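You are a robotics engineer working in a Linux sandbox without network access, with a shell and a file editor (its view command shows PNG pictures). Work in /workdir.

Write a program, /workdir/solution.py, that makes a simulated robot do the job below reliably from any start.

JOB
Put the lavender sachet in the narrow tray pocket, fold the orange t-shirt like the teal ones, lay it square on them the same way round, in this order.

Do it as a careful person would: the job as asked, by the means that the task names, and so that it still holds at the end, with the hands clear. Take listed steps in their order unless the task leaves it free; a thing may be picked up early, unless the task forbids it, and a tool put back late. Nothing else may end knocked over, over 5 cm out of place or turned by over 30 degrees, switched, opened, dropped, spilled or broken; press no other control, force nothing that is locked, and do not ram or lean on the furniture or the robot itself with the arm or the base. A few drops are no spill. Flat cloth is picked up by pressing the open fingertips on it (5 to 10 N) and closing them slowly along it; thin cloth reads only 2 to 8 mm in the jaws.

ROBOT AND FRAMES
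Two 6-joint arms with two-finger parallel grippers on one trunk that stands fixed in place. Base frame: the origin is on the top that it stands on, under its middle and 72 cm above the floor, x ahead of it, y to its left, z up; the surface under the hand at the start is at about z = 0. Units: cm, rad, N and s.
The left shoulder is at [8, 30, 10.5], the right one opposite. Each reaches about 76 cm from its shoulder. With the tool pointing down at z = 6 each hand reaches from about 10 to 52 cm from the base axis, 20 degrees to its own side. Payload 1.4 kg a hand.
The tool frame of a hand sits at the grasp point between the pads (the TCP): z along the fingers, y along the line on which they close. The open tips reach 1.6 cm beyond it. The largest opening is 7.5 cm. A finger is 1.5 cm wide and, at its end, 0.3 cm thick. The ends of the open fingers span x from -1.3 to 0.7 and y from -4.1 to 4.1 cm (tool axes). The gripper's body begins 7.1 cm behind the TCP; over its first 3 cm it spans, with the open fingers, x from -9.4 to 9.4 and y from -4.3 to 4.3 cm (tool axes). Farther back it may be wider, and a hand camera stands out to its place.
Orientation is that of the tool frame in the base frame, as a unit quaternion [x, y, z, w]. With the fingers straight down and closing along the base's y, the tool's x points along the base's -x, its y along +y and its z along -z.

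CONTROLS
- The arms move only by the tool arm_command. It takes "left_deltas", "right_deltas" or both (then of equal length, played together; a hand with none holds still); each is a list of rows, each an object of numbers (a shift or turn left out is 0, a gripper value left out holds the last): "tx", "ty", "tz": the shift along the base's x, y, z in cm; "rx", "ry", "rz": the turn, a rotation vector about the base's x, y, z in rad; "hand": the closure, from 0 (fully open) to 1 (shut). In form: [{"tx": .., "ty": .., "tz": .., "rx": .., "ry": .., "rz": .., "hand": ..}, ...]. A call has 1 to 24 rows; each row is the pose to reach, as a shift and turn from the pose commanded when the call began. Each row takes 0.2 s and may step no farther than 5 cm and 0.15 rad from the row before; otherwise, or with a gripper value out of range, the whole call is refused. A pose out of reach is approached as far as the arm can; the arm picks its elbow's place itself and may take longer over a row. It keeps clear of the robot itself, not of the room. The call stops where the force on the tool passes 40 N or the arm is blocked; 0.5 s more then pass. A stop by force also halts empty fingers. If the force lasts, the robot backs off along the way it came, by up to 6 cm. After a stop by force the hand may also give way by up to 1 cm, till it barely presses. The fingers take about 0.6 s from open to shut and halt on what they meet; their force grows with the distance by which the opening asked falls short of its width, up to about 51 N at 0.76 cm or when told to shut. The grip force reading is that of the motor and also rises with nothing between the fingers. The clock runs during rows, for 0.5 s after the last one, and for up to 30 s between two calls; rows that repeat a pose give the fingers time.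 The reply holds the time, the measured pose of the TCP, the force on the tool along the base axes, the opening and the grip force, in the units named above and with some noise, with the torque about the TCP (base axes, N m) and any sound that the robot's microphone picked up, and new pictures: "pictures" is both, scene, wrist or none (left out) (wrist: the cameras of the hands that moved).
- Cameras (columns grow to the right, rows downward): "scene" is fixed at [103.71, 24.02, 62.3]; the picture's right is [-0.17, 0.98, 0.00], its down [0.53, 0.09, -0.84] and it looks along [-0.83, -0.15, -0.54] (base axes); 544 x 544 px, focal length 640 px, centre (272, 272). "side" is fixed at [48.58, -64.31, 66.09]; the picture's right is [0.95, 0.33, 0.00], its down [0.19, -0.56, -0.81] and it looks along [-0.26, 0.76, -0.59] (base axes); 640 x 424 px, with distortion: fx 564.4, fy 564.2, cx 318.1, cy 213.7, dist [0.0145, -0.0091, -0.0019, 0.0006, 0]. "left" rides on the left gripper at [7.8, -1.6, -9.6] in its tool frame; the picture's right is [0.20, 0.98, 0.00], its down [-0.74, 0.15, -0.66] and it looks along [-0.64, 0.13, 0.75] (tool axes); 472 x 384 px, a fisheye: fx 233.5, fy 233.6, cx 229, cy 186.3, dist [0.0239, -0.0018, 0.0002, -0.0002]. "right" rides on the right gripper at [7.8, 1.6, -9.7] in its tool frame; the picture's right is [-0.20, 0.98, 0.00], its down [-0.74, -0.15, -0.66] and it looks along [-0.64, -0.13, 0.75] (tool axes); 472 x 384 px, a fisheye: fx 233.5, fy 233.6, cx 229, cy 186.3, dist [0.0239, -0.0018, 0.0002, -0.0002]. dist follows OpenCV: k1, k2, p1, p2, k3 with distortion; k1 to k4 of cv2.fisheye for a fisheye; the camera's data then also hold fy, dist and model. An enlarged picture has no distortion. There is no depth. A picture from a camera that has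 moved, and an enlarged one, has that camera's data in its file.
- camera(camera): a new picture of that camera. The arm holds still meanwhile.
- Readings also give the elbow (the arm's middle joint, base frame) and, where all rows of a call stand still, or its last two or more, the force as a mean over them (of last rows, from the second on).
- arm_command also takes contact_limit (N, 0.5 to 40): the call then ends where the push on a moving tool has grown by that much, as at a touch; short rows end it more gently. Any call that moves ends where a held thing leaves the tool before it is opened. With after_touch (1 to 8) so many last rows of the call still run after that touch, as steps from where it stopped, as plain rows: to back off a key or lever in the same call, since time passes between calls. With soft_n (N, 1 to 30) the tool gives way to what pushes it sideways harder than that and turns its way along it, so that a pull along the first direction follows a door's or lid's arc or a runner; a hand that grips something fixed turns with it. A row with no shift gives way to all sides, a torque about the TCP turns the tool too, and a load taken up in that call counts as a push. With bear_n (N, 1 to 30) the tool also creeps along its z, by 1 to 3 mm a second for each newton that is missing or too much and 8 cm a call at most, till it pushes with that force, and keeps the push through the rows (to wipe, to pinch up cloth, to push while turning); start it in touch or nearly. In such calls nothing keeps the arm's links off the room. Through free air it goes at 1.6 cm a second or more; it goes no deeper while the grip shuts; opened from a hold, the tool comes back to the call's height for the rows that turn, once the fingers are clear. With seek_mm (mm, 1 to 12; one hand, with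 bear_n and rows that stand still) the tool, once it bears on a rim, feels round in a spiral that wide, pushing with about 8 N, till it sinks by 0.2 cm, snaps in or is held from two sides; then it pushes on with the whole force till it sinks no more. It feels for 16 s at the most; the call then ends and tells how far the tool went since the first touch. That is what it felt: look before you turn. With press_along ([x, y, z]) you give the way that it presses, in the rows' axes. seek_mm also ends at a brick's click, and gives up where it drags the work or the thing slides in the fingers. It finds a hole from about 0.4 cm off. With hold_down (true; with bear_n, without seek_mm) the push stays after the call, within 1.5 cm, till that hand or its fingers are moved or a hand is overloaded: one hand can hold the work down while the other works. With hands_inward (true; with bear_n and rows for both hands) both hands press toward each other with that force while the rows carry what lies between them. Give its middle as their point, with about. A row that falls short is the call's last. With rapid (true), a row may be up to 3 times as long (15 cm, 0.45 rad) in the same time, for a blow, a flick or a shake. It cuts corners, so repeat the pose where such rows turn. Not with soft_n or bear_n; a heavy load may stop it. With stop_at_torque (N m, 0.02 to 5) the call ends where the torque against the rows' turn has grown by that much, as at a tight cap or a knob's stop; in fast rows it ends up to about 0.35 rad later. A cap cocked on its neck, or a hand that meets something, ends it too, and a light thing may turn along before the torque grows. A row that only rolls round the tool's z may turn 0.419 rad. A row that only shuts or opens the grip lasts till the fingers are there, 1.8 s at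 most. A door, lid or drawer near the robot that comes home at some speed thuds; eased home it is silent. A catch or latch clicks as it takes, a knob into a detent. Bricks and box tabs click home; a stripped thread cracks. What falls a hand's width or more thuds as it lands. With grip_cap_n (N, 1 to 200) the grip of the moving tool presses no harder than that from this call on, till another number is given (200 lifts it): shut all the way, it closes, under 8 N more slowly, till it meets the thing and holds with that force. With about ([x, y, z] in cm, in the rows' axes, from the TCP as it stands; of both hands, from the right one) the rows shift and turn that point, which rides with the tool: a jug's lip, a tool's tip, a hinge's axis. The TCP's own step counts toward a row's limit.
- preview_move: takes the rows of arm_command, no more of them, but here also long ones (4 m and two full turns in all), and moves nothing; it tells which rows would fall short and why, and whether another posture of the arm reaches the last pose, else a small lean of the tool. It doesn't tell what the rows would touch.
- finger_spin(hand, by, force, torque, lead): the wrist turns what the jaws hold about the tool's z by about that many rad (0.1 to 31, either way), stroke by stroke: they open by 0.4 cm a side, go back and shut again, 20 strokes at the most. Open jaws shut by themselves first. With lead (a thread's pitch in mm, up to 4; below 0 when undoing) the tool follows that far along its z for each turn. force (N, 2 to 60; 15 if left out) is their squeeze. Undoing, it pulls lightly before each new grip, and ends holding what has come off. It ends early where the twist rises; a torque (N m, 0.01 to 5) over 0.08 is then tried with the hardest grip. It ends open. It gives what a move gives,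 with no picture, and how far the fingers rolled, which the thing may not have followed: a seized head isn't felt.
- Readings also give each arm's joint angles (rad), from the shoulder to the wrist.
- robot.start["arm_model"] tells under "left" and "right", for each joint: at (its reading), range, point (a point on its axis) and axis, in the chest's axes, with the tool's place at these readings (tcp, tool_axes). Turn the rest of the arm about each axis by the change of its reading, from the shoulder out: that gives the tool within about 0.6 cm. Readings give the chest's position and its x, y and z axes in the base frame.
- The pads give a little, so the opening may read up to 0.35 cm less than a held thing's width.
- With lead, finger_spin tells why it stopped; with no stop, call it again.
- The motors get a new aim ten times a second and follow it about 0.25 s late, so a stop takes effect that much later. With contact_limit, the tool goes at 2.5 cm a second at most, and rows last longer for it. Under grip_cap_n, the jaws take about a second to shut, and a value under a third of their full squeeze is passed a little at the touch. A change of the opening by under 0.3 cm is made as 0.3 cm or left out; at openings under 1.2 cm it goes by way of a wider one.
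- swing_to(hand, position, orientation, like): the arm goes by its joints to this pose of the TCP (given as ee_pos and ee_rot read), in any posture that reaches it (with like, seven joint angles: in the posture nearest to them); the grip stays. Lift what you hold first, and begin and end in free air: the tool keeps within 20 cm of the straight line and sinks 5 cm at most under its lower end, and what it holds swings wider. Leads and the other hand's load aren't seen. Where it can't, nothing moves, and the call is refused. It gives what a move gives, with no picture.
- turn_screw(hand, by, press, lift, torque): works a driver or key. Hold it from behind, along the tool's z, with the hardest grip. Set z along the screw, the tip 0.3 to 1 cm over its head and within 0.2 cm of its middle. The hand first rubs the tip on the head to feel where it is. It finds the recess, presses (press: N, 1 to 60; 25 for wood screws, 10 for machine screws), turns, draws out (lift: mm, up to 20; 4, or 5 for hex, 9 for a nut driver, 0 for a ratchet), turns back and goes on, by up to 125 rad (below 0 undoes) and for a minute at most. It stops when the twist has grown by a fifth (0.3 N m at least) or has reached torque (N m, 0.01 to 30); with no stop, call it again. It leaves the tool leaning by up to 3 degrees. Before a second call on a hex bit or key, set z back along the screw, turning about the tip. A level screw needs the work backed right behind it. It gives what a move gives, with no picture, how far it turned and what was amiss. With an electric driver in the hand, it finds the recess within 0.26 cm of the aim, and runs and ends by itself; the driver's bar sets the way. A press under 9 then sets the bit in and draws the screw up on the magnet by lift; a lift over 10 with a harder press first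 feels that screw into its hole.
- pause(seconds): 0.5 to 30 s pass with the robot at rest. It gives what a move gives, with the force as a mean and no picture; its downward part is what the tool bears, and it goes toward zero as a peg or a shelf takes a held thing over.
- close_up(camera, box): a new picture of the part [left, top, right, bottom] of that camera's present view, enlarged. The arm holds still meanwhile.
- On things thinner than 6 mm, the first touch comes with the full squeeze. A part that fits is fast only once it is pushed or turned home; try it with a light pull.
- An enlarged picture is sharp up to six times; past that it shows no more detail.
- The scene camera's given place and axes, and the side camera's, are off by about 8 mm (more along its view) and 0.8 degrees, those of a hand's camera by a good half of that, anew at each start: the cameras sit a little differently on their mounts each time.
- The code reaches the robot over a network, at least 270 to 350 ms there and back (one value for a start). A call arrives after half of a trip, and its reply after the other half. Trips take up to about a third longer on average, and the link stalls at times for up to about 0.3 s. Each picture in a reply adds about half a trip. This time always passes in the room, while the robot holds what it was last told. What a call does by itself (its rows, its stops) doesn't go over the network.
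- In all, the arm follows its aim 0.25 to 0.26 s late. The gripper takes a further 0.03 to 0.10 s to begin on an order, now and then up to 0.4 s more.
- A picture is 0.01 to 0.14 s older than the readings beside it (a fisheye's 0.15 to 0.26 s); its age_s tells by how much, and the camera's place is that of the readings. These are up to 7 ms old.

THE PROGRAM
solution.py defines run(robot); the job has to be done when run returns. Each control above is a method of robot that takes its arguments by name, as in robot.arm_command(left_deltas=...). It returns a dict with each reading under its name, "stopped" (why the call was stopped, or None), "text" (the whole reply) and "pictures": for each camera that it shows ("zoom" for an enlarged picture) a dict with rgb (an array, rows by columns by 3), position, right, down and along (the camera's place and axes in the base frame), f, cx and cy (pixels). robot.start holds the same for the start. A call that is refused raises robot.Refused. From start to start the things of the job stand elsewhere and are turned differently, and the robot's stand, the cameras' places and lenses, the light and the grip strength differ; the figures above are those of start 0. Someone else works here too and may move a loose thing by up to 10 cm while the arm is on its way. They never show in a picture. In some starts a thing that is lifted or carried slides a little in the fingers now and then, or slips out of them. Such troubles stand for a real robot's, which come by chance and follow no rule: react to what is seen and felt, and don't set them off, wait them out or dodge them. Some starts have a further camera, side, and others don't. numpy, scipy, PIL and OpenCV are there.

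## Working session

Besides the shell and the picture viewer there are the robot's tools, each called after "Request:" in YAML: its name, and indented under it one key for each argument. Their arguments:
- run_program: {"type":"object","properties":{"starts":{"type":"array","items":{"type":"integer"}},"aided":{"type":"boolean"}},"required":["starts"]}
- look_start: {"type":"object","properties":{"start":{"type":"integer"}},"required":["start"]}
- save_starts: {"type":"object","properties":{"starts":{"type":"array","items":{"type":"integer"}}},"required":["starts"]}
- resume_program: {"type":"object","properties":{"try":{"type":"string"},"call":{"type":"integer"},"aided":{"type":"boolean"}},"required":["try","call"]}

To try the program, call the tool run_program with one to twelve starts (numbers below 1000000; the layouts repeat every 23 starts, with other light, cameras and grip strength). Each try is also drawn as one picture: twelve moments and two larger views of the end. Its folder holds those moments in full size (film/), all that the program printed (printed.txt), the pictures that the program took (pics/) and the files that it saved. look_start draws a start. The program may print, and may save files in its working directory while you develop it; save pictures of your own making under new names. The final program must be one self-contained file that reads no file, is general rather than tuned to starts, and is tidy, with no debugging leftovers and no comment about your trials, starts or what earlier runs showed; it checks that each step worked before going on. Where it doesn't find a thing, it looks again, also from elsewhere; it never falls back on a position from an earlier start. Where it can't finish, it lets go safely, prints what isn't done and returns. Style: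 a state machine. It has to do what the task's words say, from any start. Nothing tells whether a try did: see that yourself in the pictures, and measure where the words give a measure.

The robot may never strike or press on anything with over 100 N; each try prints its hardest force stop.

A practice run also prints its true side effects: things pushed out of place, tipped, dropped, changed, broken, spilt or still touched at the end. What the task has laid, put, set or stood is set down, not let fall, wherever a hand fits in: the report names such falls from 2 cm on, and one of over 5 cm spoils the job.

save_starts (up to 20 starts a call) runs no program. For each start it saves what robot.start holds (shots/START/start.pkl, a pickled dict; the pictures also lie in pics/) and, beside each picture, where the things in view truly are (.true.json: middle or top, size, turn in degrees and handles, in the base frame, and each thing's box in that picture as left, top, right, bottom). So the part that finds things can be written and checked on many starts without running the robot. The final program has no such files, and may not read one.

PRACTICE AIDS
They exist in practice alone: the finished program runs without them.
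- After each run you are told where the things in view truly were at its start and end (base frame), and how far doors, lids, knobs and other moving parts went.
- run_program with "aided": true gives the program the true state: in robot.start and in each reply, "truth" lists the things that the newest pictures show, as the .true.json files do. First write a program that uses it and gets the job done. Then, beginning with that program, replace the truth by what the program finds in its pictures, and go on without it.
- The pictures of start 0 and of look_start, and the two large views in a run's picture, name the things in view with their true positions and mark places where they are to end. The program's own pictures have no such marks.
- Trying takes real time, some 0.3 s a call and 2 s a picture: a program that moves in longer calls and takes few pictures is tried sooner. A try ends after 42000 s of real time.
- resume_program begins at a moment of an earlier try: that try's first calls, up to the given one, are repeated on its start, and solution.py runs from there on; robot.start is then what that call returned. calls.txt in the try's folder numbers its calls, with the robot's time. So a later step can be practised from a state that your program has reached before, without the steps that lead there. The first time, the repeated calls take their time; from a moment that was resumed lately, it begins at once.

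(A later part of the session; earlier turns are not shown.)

```bash
cd /workdir; sed -n 305,546p src/d_job.py
```

```text
                    print(f'letting go: {trouble}')

    def set_down(self):
        arms = self.arms
        raised = [hand for hand in HANDS if arms.jaws[hand] == 0 and arms.width(hand) >= THINNEST_HOLD and arms.aim[hand][0][2] > 3.5]
        if raised:
            too_near_tray = max(arms.aim[hand][0][1] for hand in raised) - self.lane - 14
            if too_near_tray > 0 and self.table is not None:
                arms.move(self.shifted(raised, lambda hand: np.zeros(2), 3), self.shifted(raised, lambda hand: [0, -too_near_tray], 3))
            arms.move({hand: To(at(arms.aim[hand][0], 2 + arms.space.height(arms.aim[hand][0][:2]))) for hand in raised})

    def open_hands(self):
        arms = self.arms
        shut = {hand: p for hand, (p, _) in arms.aim.items() if arms.jaws[hand] < 2.5}
        if shut:
            arms.move({hand: To(at(p, max(p[2] + 0.3, 1.0)), None, arms.width(hand) + 2.8, 3) for hand, p in shut.items()}, grip_cap_n=200)

    def lift_hands(self):
        low = [hand for hand in HANDS if self.arms.aim[hand][0][2] < 8]
        if low:
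            self.arms.move(self.shifted(low, lambda hand: np.zeros(2), 7))

    # ---- the pile and the sachet

    def survey(self):
        self.find_pile()
        self.find_pocket()
        self.lane = min(np.clip(self.beside_pile(36), -14, 3), self.beside_pile(33))
        return self.stow_sachet

    def beside_pile(self, by):
        return self.pile.point(-8)[1] - by

    def find_pile(self):
        """Finds the pile and the way it is turned with the fixed camera, then its exact place with the left hand's camera."""
        self.park()
        seen = self.eyes.scene(3.8).pile()
        self.set_pile(Frame(seen.point(-1.5), seen.along) if seen else self.search('teal pile', View.pile, 3.8))
        for _ in range(2):
            self.arms.move({'left': To(at(self.pile.point(-5), 9), tool(angle(self.pile.along)), WIDE_OPEN)}, look=True)
            close, tips = self.eyes.hand('left', 3.8).pile(), self.arms.pose('left')[0][:2]
            if close is None:
                raise Trouble("the teal pile doesn't show from close by")
            before, under_tips = self.pile, Frame(tips, self.pile.along)
            self.set_pile(Frame(under_tips.point(0.6 - close.s(tips), -0.3 - close.t(tips)), before.along))
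            if norm(before.origin - self.pile.origin) < 2.5:
                break
        if seen:
            self.eyes.calibrate(seen.point(-1.5), self.pile.origin, 3.8)

    def set_pile(self, pile):
        """Takes the frame at the pile's far edge; the tray and its pocket lie around it."""
        self.pile = pile
        middle, self.tray = (Frame(pile.point(ahead - PILE[0] / 2), pile.along) for ahead in (0.0, 3.2))
        self.pocket = Frame(pile.point(4.95), pile.along)
        self.arms.space.blocks, self.arms.space.wall = [(self.tray, TRAY), (middle, PILE)], self.tray.origin[1] + 26

    def find_pocket(self):
        """Looks down into the pocket, with the hand turned as it will be with the sachet."""
        place = self.pocket.origin
        self.arms.move({'left': To(at(place, 9), tool(self.sachet_yaw(place, self.pocket.across)), WIDE_OPEN)},
                       {'left': To(at(place, 6), rows=2)}, look=True)
        self.pocket = self.eyes.hand('left', TRAY[2]).pocket(self.pocket) or self.pocket

    def find_sachet(self):
        self.park()
        return self.eyes.scene(1.3).sachet() or self.search('sachet', View.sachet, 1.3)

    @staticmethod
    def sachet_yaw(xy, along):
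        """The yaw at which the left hand closes across a sachet lying at xy."""
        return angle(along * np.sign(along @ heading(azimuth('left', xy) - 0.3)))

    def line_up(self, sachet):
        """Brings the left hand over the sachet, turned to close across it, and follows it if it lies elsewhere by now."""
        for _ in range(4):
            aimed, hover = sachet, 5.4 + self.arms.space.height(sachet.origin)
            self.arms.move({'left': To(at(aimed.origin, hover + 3), tool(self.sachet_yaw(aimed.origin, aimed.along)), WIDE_OPEN)},
                           {'left': To(at(aimed.origin, hover), rows=2)}, look=True)
            sachet = self.eyes.hand('left', 1.4).sachet()
            if sachet is None:
                break
            if norm(sachet.origin - aimed.origin) < 1.4 and abs(sachet.along @ aimed.across) < 0.3:
                return sachet
        raise Trouble('the sachet is no longer where it was seen')

    def nearer_place(self, xy):
        """A place clear of the tray, toward the left arm from xy, at which that hand can point down."""
        places = [xy - by * heading(azimuth('left', xy) + swerve) for swerve in (0, 0.2, 0.4, 0.6) for by in range(2, 17)]
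        return min([xy] + [p for p in places if not self.tray.covers(p, TRAY, 4.5)],
                   key=lambda p: max(norm(p - BASE['left']), 50) + 0.2 * norm(p - xy))

    def rake(self, sachet, place):
        """Lowers the fingers behind the sachet and draws it to a place."""
        out = unit(sachet.origin - place)
        behind = (3.1 * abs(out @ sachet.along) + 2.0 * abs(out @ sachet.across)) * out

        def step(xy, z, rows=1):
            return {'left': To(at(xy, z), tool(azimuth('left', xy)), 3.0, rows)}

        start, end = sachet.origin + behind + 2.8 * out, place + behind + 0.8 * out
        self.arms.move(step(sachet.origin, 7), step(start, 6), step(start, 0.3, 5), step(end, 0.0, 10), step(end + 2 * out, 8, 3))

    def stow_sachet(self):
        """Takes the sachet across its width and sets it down in the pocket. After a miss, the fingers reach lower."""
        arms, seen, misses = self.arms, self.find_sachet(), min(self.troubles[self.stow_sachet], 2)
        sachet = self.line_up(seen)
        if self.in_pocket(sachet):
            return self.sachet_stowed()
        nearer = self.nearer_place(sachet.origin)
        if norm(sachet.origin - BASE['left']) > max(LEVEL_REACH - 2 * misses, norm(nearer - BASE['left']) + 2.5):
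            self.rake(sachet, nearer)
            return self.stow_sachet
        if norm(sachet.origin - seen.origin) < 2.5:
            self.eyes.calibrate(seen.origin, sachet.origin, 1.3, weight=0.5)
        low = 0.7 - 1.5 * max(abs(arms.aim['left'][1][2, 1]) - 0.15, 0) - 0.4 * misses
        arms.move({'left': To(at(sachet.origin, arms.aim['left'][0][2] - 1), rows=2)}, {'left': To(at(sachet.origin, low), rows=5)})
        arms.move({'left': To(jaws=0)}, grip_cap_n=12)
        width = arms.width('left')
        if not 1.7 < width < 4.8:
            arms.move({'left': To(jaws=WIDE_OPEN, rows=3)}, {'left': To(at(sachet.origin, 9))})
            raise Trouble('the fingers missed the sachet')
        gripped_at, final_yaw = np.clip(arms.pose('left')[0][2], 0.7, 1.5), self.sachet_yaw(self.pocket.origin, self.pocket.across)
        place, gate, high = self.pocket.origin, self.pocket.point(1.5, -11), gripped_at + 3.7
        self.carry({'left': To(at(sachet.origin, high), rows=2)}, {'left': To(at(gate, high), tool((angle(-arms.aim['left'][1][:, 0]) + final_yaw) / 2))},
                   {'left': To(at(place, high), tool(final_yaw))}, stride=3.0)
        # A hand that stops too high has met a wall of the pocket.
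        for shift in (0.0, 0.7, -0.7, 1.4, -1.4, 0.0):
            place = self.pocket.point(shift)
            arms.move({'left': To(at(arms.aim['left'][0], high), rows=2)}, {'left': To(at(place, high), rows=2)},
                      {'left': To(at(place, 1.3), rows=5)}, {'left': To()})
            if arms.pose('left')[0][2] < max(gripped_at + POCKET_FLOOR, 1.7) + 0.55:
                break
        arms.move({'left': To(jaws=min(width + 1.3, 4.9), rows=3)}, {'left': To(at(place, 6.5), rows=4)}, {'left': To(jaws=WIDE_OPEN, rows=2)},
                  grip_cap_n=200, look=True)
        return self.check_sachet

    def in_pocket(self, sachet):
        return sachet is not None and self.pocket.covers(sachet.origin, (4.0, 16)) and abs(sachet.along @ self.pocket.along) < 0.45

    def check_sachet(self):
        return self.sachet_stowed() if self.in_pocket(self.eyes.hand('left', 1.7).sachet()) else self.stow_sachet

    def sachet_stowed(self):
        self.done('sachet')
        self.park()
        self.find_table()
        return self.take_first_sleeve

    # ---- spreading the shirt

    def find_table(self):
        self.table_edge = self.eyes.scene(0.0).table_edge(self.lane) + 0.4
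        x, beside_tray = GRID[..., 0], -self.tray.t(GRID)
        self.table = (9 < x) & (x < self.table_edge - 1.2) & (13 < beside_tray) & (beside_tray < 80)

    def take_first_sleeve(self):
        """Lifts the sleeve that sticks out of the heap toward the tray, which draws the other one out."""
        outline, outward = self.overview(), heading(1.9)
        corner = outline.corner(outward, outline.middle(), 25)
        if corner is None:
            raise Trouble('no sleeve shows')
        inward = unit(self.overview(4.0).middle() - corner) - outward
        self.pinch({'left': Grip(corner, heading(2.05), inward, corner=True, bite=3.5, doubt=6.0, turned=[-1])})
        y = np.clip(corner[1] + 21, self.lane + 14, self.lane + 22)
        self.carry(self.shifted(['left'], lambda hand: np.zeros(2), 5.4, rows=2), {'left': To([32, y - 5, 16.5], tool(-0.6))},
                   {'left': To([33, y, 28.5], tool(-0.5))})
        return self.spread_by_sleeves

    def spread_by_sleeves(self):
        """Hangs the shirt between its sleeves and lays it down, the hem toward the robot."""
        around = self.arms.aim['left'][0][:2] - [3, 24]
        corner = self.scene_outline(0.3).corner(heading(-1.9), around, 11)
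        if corner is None:
            raise Trouble("the second sleeve doesn't show")
        self.pinch({'right': Grip(corner, heading(-2.2), heading(0.8), corner=True, bite=3.4, turned=[1])})
        far = min(55, self.table_edge - 3.5)
        self.carry(self.shifted(['right'], lambda hand: np.zeros(2), 5.4, rows=2),
                   self.abreast(28, 34, 30.5), self.abreast(24, 41, 38.5, rows=4))
        self.carry(self.abreast(30, 41, 27.5), self.abreast(far - 12, 41, 12.5), self.abreast(far, 41, 2.0))
        self.let_go({hand: np.zeros(2) for hand in HANDS})
        return self.spread_by_hem

    @staticmethod
    def near_corners(outline):
        """The two corners of the shirt that are nearest the robot, and the frame between them."""
        frame = Frame(outline.middle(), AHEAD)
        for _ in range(2):
            corners = {hand: outline.corner(unit(SIDE[hand] * frame.across - 1.2 * frame.along), frame.origin, 40) for hand in HANDS}
            if any(corner is None for corner in corners.values()) or norm(corners['left'] - corners['right']) < 9:
                raise Trouble("the hem's corners don't show")
            frame = Frame((corners['left'] + corners['right']) / 2, left_of(corners['right'] - corners['left']))
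        return corners, frame

    @staticmethod
    def far_end(outline, frame):
        if not outline.cloth.any():
            raise Trouble("the collar doesn't show")
        return Frame(frame.point(frame.s(GRID[largest(outline.cloth)]).max() - 1), frame.along)

    def shows_collar(self, outline, frame):
        return outline.seen[self.far_end(outline, frame).covers(GRID, (3.5, 15))].all()

    def view_of_collar(self, far_end):
        hand = 'left' if self.lane > 0 else 'right'
        self.arms.move({OTHER[hand]: self.parked(OTHER[hand]), hand: To(at(far_end.origin, 6), tool(angle(far_end.along)), WIDE_OPEN)}, look=True)
        return self.hand_view(hand, far_end.origin, 0.3)

    def collar_points(self, outline, frame):
        """The two points of the collar, which reach farthest along the frame. A hand looks if they may be out of sight."""
        if not self.shows_collar(outline, frame):
            outline.add(self.view_of_collar(self.far_end(outline, frame)), self.table)
        points = {hand: outline.corner(frame.along, self.far_end(outline, frame).point(0, SIDE[hand] * COLLAR), 4.5) for hand in HANDS}
        if any(point is None for point in points.values()):
            raise Trouble("the collar doesn't show")
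        return points

    def measure(self, outline):
        """Sets the spread shirt's frame, from the middle of its hem toward its collar, and tells whether it lies flat."""
        _, hem = self.near_corners(outline)
        sides = [[outline.edge(hem.point(s, SIDE[hand] * 15), SIDE[hand] * hem.across, 6) for hand in HANDS] for s in range(6, 21, 3)]
        sides = np.array([pair for pair in sides if all(edge is not None for edge in pair)])
        if len(sides) < 2:
            raise Trouble("the shirt's sides don't show")
        waist, width = sides.mean((0, 1)), np.median(norm(sides[:, 0] - sides[:, 1]))
        collar = self.collar_points(outline, Frame(waist, hem.along))
        neck, spread = (collar['left'] + collar['right']) / 2, collar['left'] - collar['right']
        axis = Frame(waist, neck - waist)
        middle = axis.point(axis.s(hem.origin))
        edge = outline.edge(middle, -axis.along, half=6)
        self.shirt = Frame(middle if edge is None else edge, axis.along)
        return width > 27.5 and self.shirt.s(neck) > 39.0 and abs(spread @ axis.along) < 2.6

    def spread_by_hem(self):
        """Hangs the shirt by the corners of its hem and draws it over the table's edge onto the table, the collar last."""
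        corners, hem = self.near_corners(self.overview())
        grips = first_workable(self.pinch_attitudes, [
            {hand: Grip(corners[hand], SIDE[hand] * hem.across - hem.along, 0.5 * hem.along - SIDE[hand] * hem.across,
                        corner=True, offset=up * hem.along, doubt=6.0, turned=[SIDE[hand]]) for hand in HANDS} for up in (0.7, 2.0, 3.3, 4.6)])
        self.pinch(grips)
        for hand in HANDS:
            self.eyes.calibrate(corners[hand], grips[hand].point, 0.3)
```

```bash
cd /workdir; cat src/b_arms.py src/c_see.py
```

```text
# ---------------------------------------------------------------- motion

# One hand's goal in a step: what is None stays as it is, and the step takes at least `rows` rows.
To = namedtuple('To', 'p R jaws rows', defaults=(None, None, None, 1))
WIDE_OPEN, STRIDE, MOST_ROWS = 7.5, 4.7, 24


class Arms:
    """Moves the fingertips along straight lines, turning the hands where they must to stay clear."""

    def __init__(self, robot):
        self.robot, self.reading, self.space = robot, dict(robot.start, pictures=dict(robot.start['pictures'])), Space()
        self.aim = {hand: self.pose(hand) for hand in HANDS}
        self.jaws = {hand: self.width(hand) for hand in HANDS}

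    def pose(self, hand):
        R = Rotation.from_quat(self.reading[hand + '_ee_rot']).as_matrix()
        return np.array(self.reading[hand + '_ee_pos'], float) + TIP * R[:, 2], R

    def width(self, hand):
        return self.reading[hand + '_grip_width']

    def choose(self, wishes):
        resting = [spheres(hand, *self.aim[hand]) for hand in HANDS if hand not in wishes]
        return self.space.choose(wishes, *resting)

    def move(self, *steps, stride=STRIDE, look=False, **options):
        """Plays steps, each a dict of hand -> To; with `look`, the hands come to rest and take pictures."""
        rows = self.plan(steps, stride)
        if look:
            rows = {hand: poses + poses[-1:] * 2 for hand, poses in rows.items()}
        done, count = 0, max(map(len, rows.values()))
        while done < count:
            part = {hand: poses[done:done + MOST_ROWS] for hand, poses in rows.items()}
            try:
                self.send(part, options | ({'pictures': 'wrist'} if look and done + MOST_ROWS >= count else {}))
                done += MOST_ROWS
            except Interrupted:
                distances = sum(norm(np.array([row[0] for row in poses]) - self.aim[hand][0]) for hand, poses in part.items())
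                done += max(distances.argmin(), 1)

    def plan(self, steps, stride=STRIDE):
        hands = [hand for hand in HANDS if any(hand in step for step in steps)]
        rows = {hand: [(*self.aim[hand], self.jaws[hand])] for hand in hands}
        for step in steps:
            start = {hand: To(*rows[hand][-1]) for hand in hands}
            goal = {hand: To(*(a if b is None else b for a, b in zip(start[hand], step.get(hand, To())))) for hand in hands}
            ends = {hand: (np.array([goal[hand].p], float), np.array([goal[hand].R])) for hand in hands}
            self.make_feasible(ends, 0.02)
            shift = {hand: ends[hand][0][0] - start[hand].p for hand in hands}
            spin = {hand: turn_between(start[hand].R, ends[hand][1][0]) for hand in hands}
            n = math.ceil(max(max(goal[hand].rows, norm(shift[hand]) / stride, norm(spin[hand]) / 0.14) for hand in hands))
            f = np.arange(1, n + 1)[:, None] / n
            line = {hand: (start[hand].p + f * shift[hand], turn(f * spin[hand]) @ start[hand].R) for hand in hands}
            self.make_feasible(line, 0.0)
            for hand in hands:
                rows[hand] += zip(*line[hand], start[hand].jaws + f[:, 0] * (goal[hand].jaws - start[hand].jaws))
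        return self.subdivided(rows)

    def make_feasible(self, poses, margin):
        """Turns the hands in rows of poses as far as needed; the arm that reaches less far gives way."""
        order = sorted(poses, key=lambda hand: -norm(poses[hand][0][-1, :2] - BASE[hand]))
        second = OTHER[order[0]]
        other = spheres(second, *poses.get(second, self.aim[second]))
        if second in poses:
            other[:, SHOULDER.stop - 1:, 2] = 1000.0
        for hand in order:
            ps, Rs = poses[hand]
            for i in np.nonzero(~self.space.allows(hand, ps, Rs, margin, other))[0]:
                Rs[i] = self.space.fit(hand, ps[i], Rs[i], margin, other[i] if other.ndim == 3 else other)
            other = spheres(hand, ps, Rs)

    @staticmethod
    def subdivided(rows):
        """Splits rows that turn farther than the robot accepts."""
        out = {hand: [] for hand in rows}
        for i in range(1, max(map(len, rows.values()))):
            spin = {hand: turn_between(poses[i - 1][1], poses[i][1]) for hand, poses in rows.items()}
            n = max(1, *(math.ceil(norm(v) / 0.148) for v in spin.values()))
            for hand, poses in rows.items():
                (p0, R0, jaws0), (p1, _, jaws1) = poses[i - 1:i + 1]
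                for f in np.arange(1, n + 1) / n:
                    out[hand].append((p0 + f * (p1 - p0), turn(f * spin[hand]) @ R0, jaws0 + f * (jaws1 - jaws0)))
        return out

    def send(self, rows, options):
        deltas = {}
        for hand, poses in rows.items():
            p0, R0 = self.aim[hand]
            values = [(*(p - p0 - TIP * (R - R0)[:, 2]), *turn_between(R0, R), np.clip(1 - jaws / WIDE_OPEN, 0, 1))
                      for p, R, jaws in poses]
            deltas[hand + '_deltas'] = [dict(zip(('tx', 'ty', 'tz', 'rx', 'ry', 'rz', 'hand'), map(float, v))) for v in values]
        try:
            reply = self.robot.arm_command(**deltas, **options)
            fault = reply['stopped'] or ('a hand fell short' if 'out of reach' in reply['text'] else None)
        except self.robot.Refused as refusal:
            reply, fault = self.robot.pause(seconds=0.5), str(refusal)
        self.reading.update(reply, pictures=dict(reply.get('pictures') or {}))
        for hand, poses in rows.items():
            if fault:
                gripping = self.jaws[hand] == poses[-1][2] == 0 or self.width(hand) < 1.2
                self.aim[hand], self.jaws[hand] = self.pose(hand), 0.0 if gripping else self.width(hand)
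            else:
                self.aim[hand], self.jaws[hand] = poses[-1][:2], poses[-1][2]
        if fault:
            raise (Slipped if 'left the tool' in fault else Interrupted if 'broke the call off' in fault else Trouble)(fault)


# ---------------------------------------------------------------- vision

SCALE = 5
CORNER = np.array([0.0, -60.0])
GRID = CORNER + np.moveaxis(np.mgrid[:76 * SCALE, :124 * SCALE], 0, -1) / SCALE


def project(picture, points):
    """Pixels of base-frame points."""
    d = (points - picture['position']).astype(np.float32)
    x, y, z = (d @ np.float32(picture[axis]) for axis in ('right', 'down', 'along'))
    if picture.get('model') == 'fisheye':
        r, k = np.hypot(x, y), picture['dist']
        t = np.arctan2(r, z)
        scale = t * (1 + k[0] * t ** 2 + k[1] * t ** 4) / np.maximum(r, 1e-6)
    else:
        scale = 1 / np.maximum(z, 1e-3)
    return np.stack([picture['cx'] + picture['f'] * scale * x, picture['cy'] + picture['f'] * scale * y], -1).astype(np.float32)


def disc(radius):
    return cv2.getStructuringElement(cv2.MORPH_ELLIPSE, (2 * radius + 1,) * 2)


def opened(mask, radius):
    return cv2.morphologyEx(mask.astype(np.uint8), cv2.MORPH_OPEN, disc(radius)) > 0


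def closed(mask, radius):
    return cv2.morphologyEx(mask.astype(np.uint8), cv2.MORPH_CLOSE, disc(radius)) > 0


def grown(mask, radius):
    return cv2.dilate(mask.astype(np.uint8), disc(radius)) > 0


def largest(mask):
    count, labels, sizes, _ = cv2.connectedComponentsWithStats(mask.astype(np.uint8))
    return labels == 1 + sizes[1:, cv2.CC_STAT_AREA].argmax() if count > 1 else np.zeros(mask.shape, bool)


def area(mask):
    return mask.sum() / SCALE ** 2


def cells(mask, z):
    """The base-frame points of a mask's cells at height z; None for no mask."""
    return None if mask is None else np.insert(GRID[mask], 2, z, 1)


def sample(values, frame, s, t):
    """Values of the grid at places in a frame."""
    indices = (frame.point(s[..., None], t[..., None]) - CORNER) * SCALE
    return cv2.remap(np.float32(values), np.float32(indices[..., ::-1]), None, cv2.INTER_LINEAR)


def mount_error(picture, p, R, opening):
    """How far a hand's camera sits from its reading, in tool axes, judged by the fingertips. None if they don't show."""
    depth, across = np.mgrid[-30:31, -20:21] * 0.05
    width, weight = 0.14 + 0.27 * np.maximum(depth, 0), 1 / (0.6 + abs(depth))
    finger = weight * ((depth > 0) & (abs(across) < width - 0.05))
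    around = weight * ((depth > -0.45) & (abs(across) < width + 0.4) & ((depth < -0.05) | (abs(across) > width + 0.05)))
    wedge = np.float32(around / around.sum() - finger / finger.sum())
    brightness = np.log(np.float32(picture['rgb'][..., 0]) + 25)
    camera = R.T @ (picture['position'] - p)
    z, y = np.mgrid[3.6:-4:-0.05, -3:3:0.05]
    normal, offset, inner = 0.02 * np.eye(3), np.zeros(3), np.s_[:-35, 22:-22]
    for side in (-1, 1):
        tip = np.array([0.3, side * (opening / 2 + 0.2), 0.0])
        plane = tip + np.stack([0 * z, y, z], -1)
        patch = cv2.remap(brightness, project(picture, p + plane @ R.T), None, cv2.INTER_LINEAR)
        score = cv2.filter2D(patch, -1, wedge)[inner]
        best = np.unravel_index(score.argmax(), score.shape)
        if score[best] < 0.25:
            return None
        ray = unit(plane[inner][best] - camera)
        across_ray = np.eye(3) - np.outer(ray, ray)
        normal, offset = normal + across_ray, offset + across_ray @ (tip - camera)
    error = np.linalg.solve(normal, offset)
    return error if norm(error) < 2.5 else None


class View:
    """A picture redrawn from above on the level plane at height z. A hand's view is truest under its fingertips."""

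    def __init__(self, picture, z, fingertips=None):
        self.camera, self.z = picture['position'], z
        pixels = project(picture, np.dstack([GRID, np.full(GRID.shape[:2], z)]))
        self.seen = ((pixels > 1) & (pixels < np.array(picture['rgb'].shape[1::-1]) - 2)).all(-1)
        self.distance = np.full(GRID.shape[:2], 15.0)
        if fingertips is not None:
            self.distance = norm(GRID - fingertips[:2])
            self.seen &= self.distance < 30
        if picture.get('model') == 'fisheye':
            self.seen &= norm(pixels - [picture['cx'], picture['cy']]) < 1.05 * picture['f']
        smooth = cv2.GaussianBlur(np.float32(picture['rgb']) / 255, (0, 0), 0.7)
        self.rgb = cv2.remap(smooth, pixels, None, cv2.INTER_LINEAR)
        self.light, self.red, self.yellow = np.moveaxis(cv2.cvtColor(self.rgb, cv2.COLOR_RGB2Lab), -1, 0)
        self.warm = self.seen & (self.yellow > 6) & (self.light > 20) & (self.red > -10)

    def glare(self, where):
        """The share of a part of the view that is too bright for the camera."""
        part = self.warm & where
        return np.mean(self.rgb[part, 0] > 0.99) if part.any() else 0.0

    def patch(self, colour, least_area):
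        """The largest patch in which `colour` is positive, or None."""
        mask = largest(closed(opened(self.seen & (colour > 0), 1), 5))
        return ndimage.binary_fill_holes(mask) if area(mask) > least_area else None

    def sachet(self):
        """Frame along the lavender sachet, or None."""
        wood = np.median(self.yellow[self.warm]) if self.warm.any() else 20.0
        purple = np.minimum(self.red - 5, 0.5 * self.red - self.yellow - 12)
        core = self.patch(purple, 5)
        if core is None:
            return None
        cool = np.minimum(0.3 * (wood - 20), 3) + 0.3 * self.red - self.yellow
        lit = grown(core, 12) & (self.light > 0.5 * np.median(self.light[core]))
        mask = self.patch(np.where(lit, np.minimum(cool, self.red - 2), -1), 12)
        if mask is None or area(mask) > 60:
            return None
        centre, (a, b), degrees = cv2.minAreaRect(np.float32(GRID[opened(mask, 2)]))
        return Frame(centre, heading(math.radians(degrees + 90 * (a < b))))

    def pile(self):
        """Frame at the middle of the teal pile's far edge, pointing away from the robot, or None."""
        mask = self.patch(-self.red - 0.2 * self.yellow - 7, 80)
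        if mask is None:
            return None
        points = GRID[mask]
        cut = grown(~self.seen, 2)[mask]
        frame = Frame(points.mean(0), [1, 0])
        for _ in range(3):
            s, t = frame.s(points), frame.t(points)
            far = np.median([s[abs(t - lane) < 0.3].max(initial=-99) for lane in np.arange(-4, 4.1, 0.5)])
            rows = [(row - far, abs(s - row) < 0.25) for row in far - np.arange(3.5, 20.0, 0.5)]
            middles = [(row, (t[on].max() + t[on].min()) / 2) for row, on in rows
                       if on.any() and not cut[on].any() and np.ptp(t[on]) > 14]
            if len(middles) < 8:
                return None
            slope, offset = np.polyfit(*np.transpose(middles), 1)
            frame = Frame(frame.point(far, offset), frame.along + slope * frame.across)
        return frame

    def pocket(self, guess):
        """Frame across the tray's pocket, fitted to its two long walls, or None. Their tops are lighter than their insides."""
        s, t = np.mgrid[-6:6.01:0.1, -9:9.01:0.4]
        light = np.where(self.seen, np.log(self.light + 8), np.nan)
        width, best, found = 58, 0.1, None
        shifts = s[width // 2 + 2:-width // 2 - 2, 0]
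        for swerve in np.arange(-0.15, 0.151, 0.01):
            frame = Frame(guess.origin, guess.along + swerve * guess.across)
            patch = sample(light, frame, s, t)
            rise = np.nan_to_num(np.clip(patch[4:] - patch[:-4], -0.15, 0.15)).mean(1)
            near, far = -rise[:-width], rise[width:]
            score = np.minimum(near + far, 3 * np.minimum(near, far) + 0.05) * (abs(shifts) < 2.2)
            if score.max() > best:
                best, found = score.max(), Frame(frame.point(shifts[score.argmax()]), frame.along)
        return found

    def table_edge(self, y):
        """The x at which the table top ends around this y, or else the farthest x in sight."""
        strip = abs(GRID[0, :, 1] - y) < 14
        light, seen = np.log(self.light[:, strip] + 5), self.seen[:, strip]
        for row in range(47 * SCALE, len(GRID) - SCALE):
            columns = seen[row + SCALE]
            if columns.sum() < 3 * SCALE:
                break
            before, after = np.median(light[row - 6:row, columns], 0), light[row + 1:row + SCALE, columns].max(0)
            if np.median(before - after) > 0.1:
                break
        return GRID[row, 0, 0]

    def shirt(self, table):
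        """Mask of the orange shirt, or None if it can't be told from the wood. `table` masks the open table."""
        if area(self.warm & table) < 60:
            return None
        bright = np.percentile(self.light[self.warm & table], 70)
        clipped = np.clip(2 * self.glare(table) - 0.7, 0, 1)
        tone = cv2.GaussianBlur((1 - 0.8 * clipped) * self.red + (0.15 + 0.65 * clipped) * self.yellow, (0, 0), 0.8)
        values = tone[self.warm & table & (self.light > 0.65 * bright)]
        wood, orange = np.percentile(values, [8, 98])
        for _ in range(6):
            limit = wood + max(0.42 * (orange - wood), 5.5)
            if area(values > limit) < 8:
                return None
            wood, orange = np.median(values[values <= limit]), np.median(values[values > limit])
        limit += 0.22 * clipped * (orange - wood)
        sure = opened(self.warm & (self.light > np.where(table, 0.25, 0.72) * bright) & (tone > limit), 1)
        sure &= largest(grown(sure & table, 6)) | ~table
        # Glare gives cloth and wood the same colour; there the cloth's shadow line decides.
        glare = self.rgb[..., 0] > 0.955 * np.percentile(self.rgb[..., 0][self.warm], 99.8)
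        doubtful = grown(sure, 2) | (self.warm & grown(glare, 2) & grown(sure, 18))
        markers = np.where(sure, 2, np.where(doubtful, 0, 1)).astype(np.int32)
        cv2.watershed((self.rgb * 255).astype(np.uint8), markers)
        return ndimage.binary_fill_holes(largest(opened(closed(markers == 2, 2), 2)))


class Outline:
    """The shirt's outline, pieced together from the views taken since it was last touched."""

    def __init__(self):
        self.cloth, self.seen = np.zeros((2, *GRID.shape[:2]), bool)
        self.distance = np.full(GRID.shape[:2], np.inf)

    def add(self, view, table):
        cloth = view.shirt(table)
        if cloth is None:
            return
        known = cloth | (view.seen & ~grown(table & opened(~view.warm, 2), 2))
        self.seen |= view.seen
        better = known & (view.distance <= self.distance)
        self.cloth[better], self.distance[better] = cloth[better], view.distance[better]

    def rim(self, wanted):
        """The best seen of the outline's points for which `wanted` holds."""
        bare = ~self.cloth & np.isfinite(self.distance)
        rim = largest(opened(self.cloth, 2)) & grown(opened(bare, 2), 2)
        points, distance = GRID[rim], self.distance[rim]
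        keep = wanted(points)
        return points[keep & (distance < distance[keep].min() + 9)] if keep.any() else points[keep]

    def corner(self, outward, near, radius):
        """The point within `radius` of `near` that lies farthest outward, or None."""
        points = self.rim(lambda p: norm(p - near) < radius)
        if len(points) < 10:
            return None
        reach = points @ outward
        return points[reach > reach.max() - 0.25].mean(0)

    def edge(self, near, outward, reach=5.0, half=1.5):
        """Where the line through `near` leaves the cloth in the direction `outward`, or None."""
        frame = Frame(near, outward)
        points = self.rim(lambda p: frame.covers(p, (2 * reach, 2 * half)))
        lane = np.floor(frame.t(points) * 2.5)
        outermost = [frame.s(points[lane == i]).max() for i in np.unique(lane)]
        return frame.point(np.median(outermost)) if len(outermost) >= 2.5 * half else None

    def middle(self, near=None, radius=4.0):
        """The middle of the cloth, or of its part around `near`."""
        points = GRID[largest(self.cloth)]
        if near is not None:
            points = points[norm(points - near) < radius]
        return points.mean(0) if len(points) else None


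class Eyes:
    """Gives views from the newest pictures, with the cameras' places corrected by what has been seen."""

    def __init__(self, arms):
        self.arms, self.mount_errors, self.sightings = arms, {hand: [] for hand in HANDS}, []
        # Seen from the side or from behind, the arms hide the work, so the other fixed camera may be the better one.
        askew = {name: abs(angle(-self.picture(name)['along'])) + handicap
                 for name, handicap in (('scene', 0.0), ('side', 0.5)) if name in arms.reading['pictures']}
        self.fixed = min(askew, key=askew.get)
        self.fixed_position, self.correction = self.picture(self.fixed)['position'], np.eye(3)
        for hand in HANDS:
            self.note_mount(hand)

    def picture(self, camera, points=None):
        """A camera's picture since the last move; with points, an enlarged one of them, exposed for that part alone."""
        robot, pictures, key = self.arms.robot, self.arms.reading['pictures'], camera if points is None else (camera, 'enlarged')
        if key not in pictures and points is None:
            pictures[key] = robot.camera(camera=camera)['pictures'][camera]
        elif key not in pictures:
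            whole = self.picture(camera)
            pixels, size = project(whole, points), np.array(whole['rgb'].shape[1::-1])
            box = *np.clip(pixels.min(0), 0, size - 61), *np.clip(pixels.max(0), 60, size - 1)
            pictures[key] = robot.close_up(camera=camera, box=[int(v) for v in box])['pictures']['zoom']
        return pictures[key] | {name: np.array(pictures[key][name], float) for name in ('position', 'right', 'down', 'along')}

    def forget(self):
        self.arms.reading['pictures'] = {}

    def note_mount(self, hand):
        error = mount_error(self.picture(hand), *self.arms.pose(hand), self.arms.width(hand)) if self.arms.jaws[hand] > 2 else None
        if error is not None:
            self.mount_errors[hand].append(error)

    def hand(self, hand, z, part=None):
        """The view from a hand, or an enlarged one of the part of the table that `part` masks."""
        if part is None:
            self.note_mount(hand)
        picture, (p, R) = self.picture(hand, cells(part, z)), self.arms.pose(hand)
        picture['position'] += R @ np.median(self.mount_errors[hand] or [np.zeros(3)], 0) - droop(hand, p) * UP
        return View(picture, z, p)

    def scene_turn(self):
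        """The small turn of the fixed camera that best explains where the hands found what it showed."""
        seen, found, weights = map(np.array, zip(*self.sightings, *((axis, axis, 0.15) for axis in np.eye(3))))
        misfit = 0.0
        for _ in range(3):
            rotation = Rotation.align_vectors(found, seen, weights / (1 + (misfit / 0.03) ** 2))[0]
            misfit = norm(rotation.apply(seen) - found)
        return rotation.as_matrix()

    def scene(self, z, part=None):
        """The view from the fixed camera, or an enlarged one of the part of the table that `part` masks."""
        self.correction = self.scene_turn()
        points = None if part is None else self.fixed_position + (cells(part, z) - self.fixed_position) @ self.correction
        picture = self.picture(self.fixed, points)
        return View(picture | {axis: self.correction @ picture[axis] for axis in ('right', 'down', 'along')}, z)

    def calibrate(self, seen, found, z, weight=1.0):
        """Takes a point at height z as the fixed camera last showed it and as a hand's camera found it."""
        seen, found = (at(xy, z) - self.fixed_position for xy in (seen, found))
        if norm(seen - found) < 7.0:
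            self.sightings.append((unit(seen @ self.correction), unit(found), weight))
```

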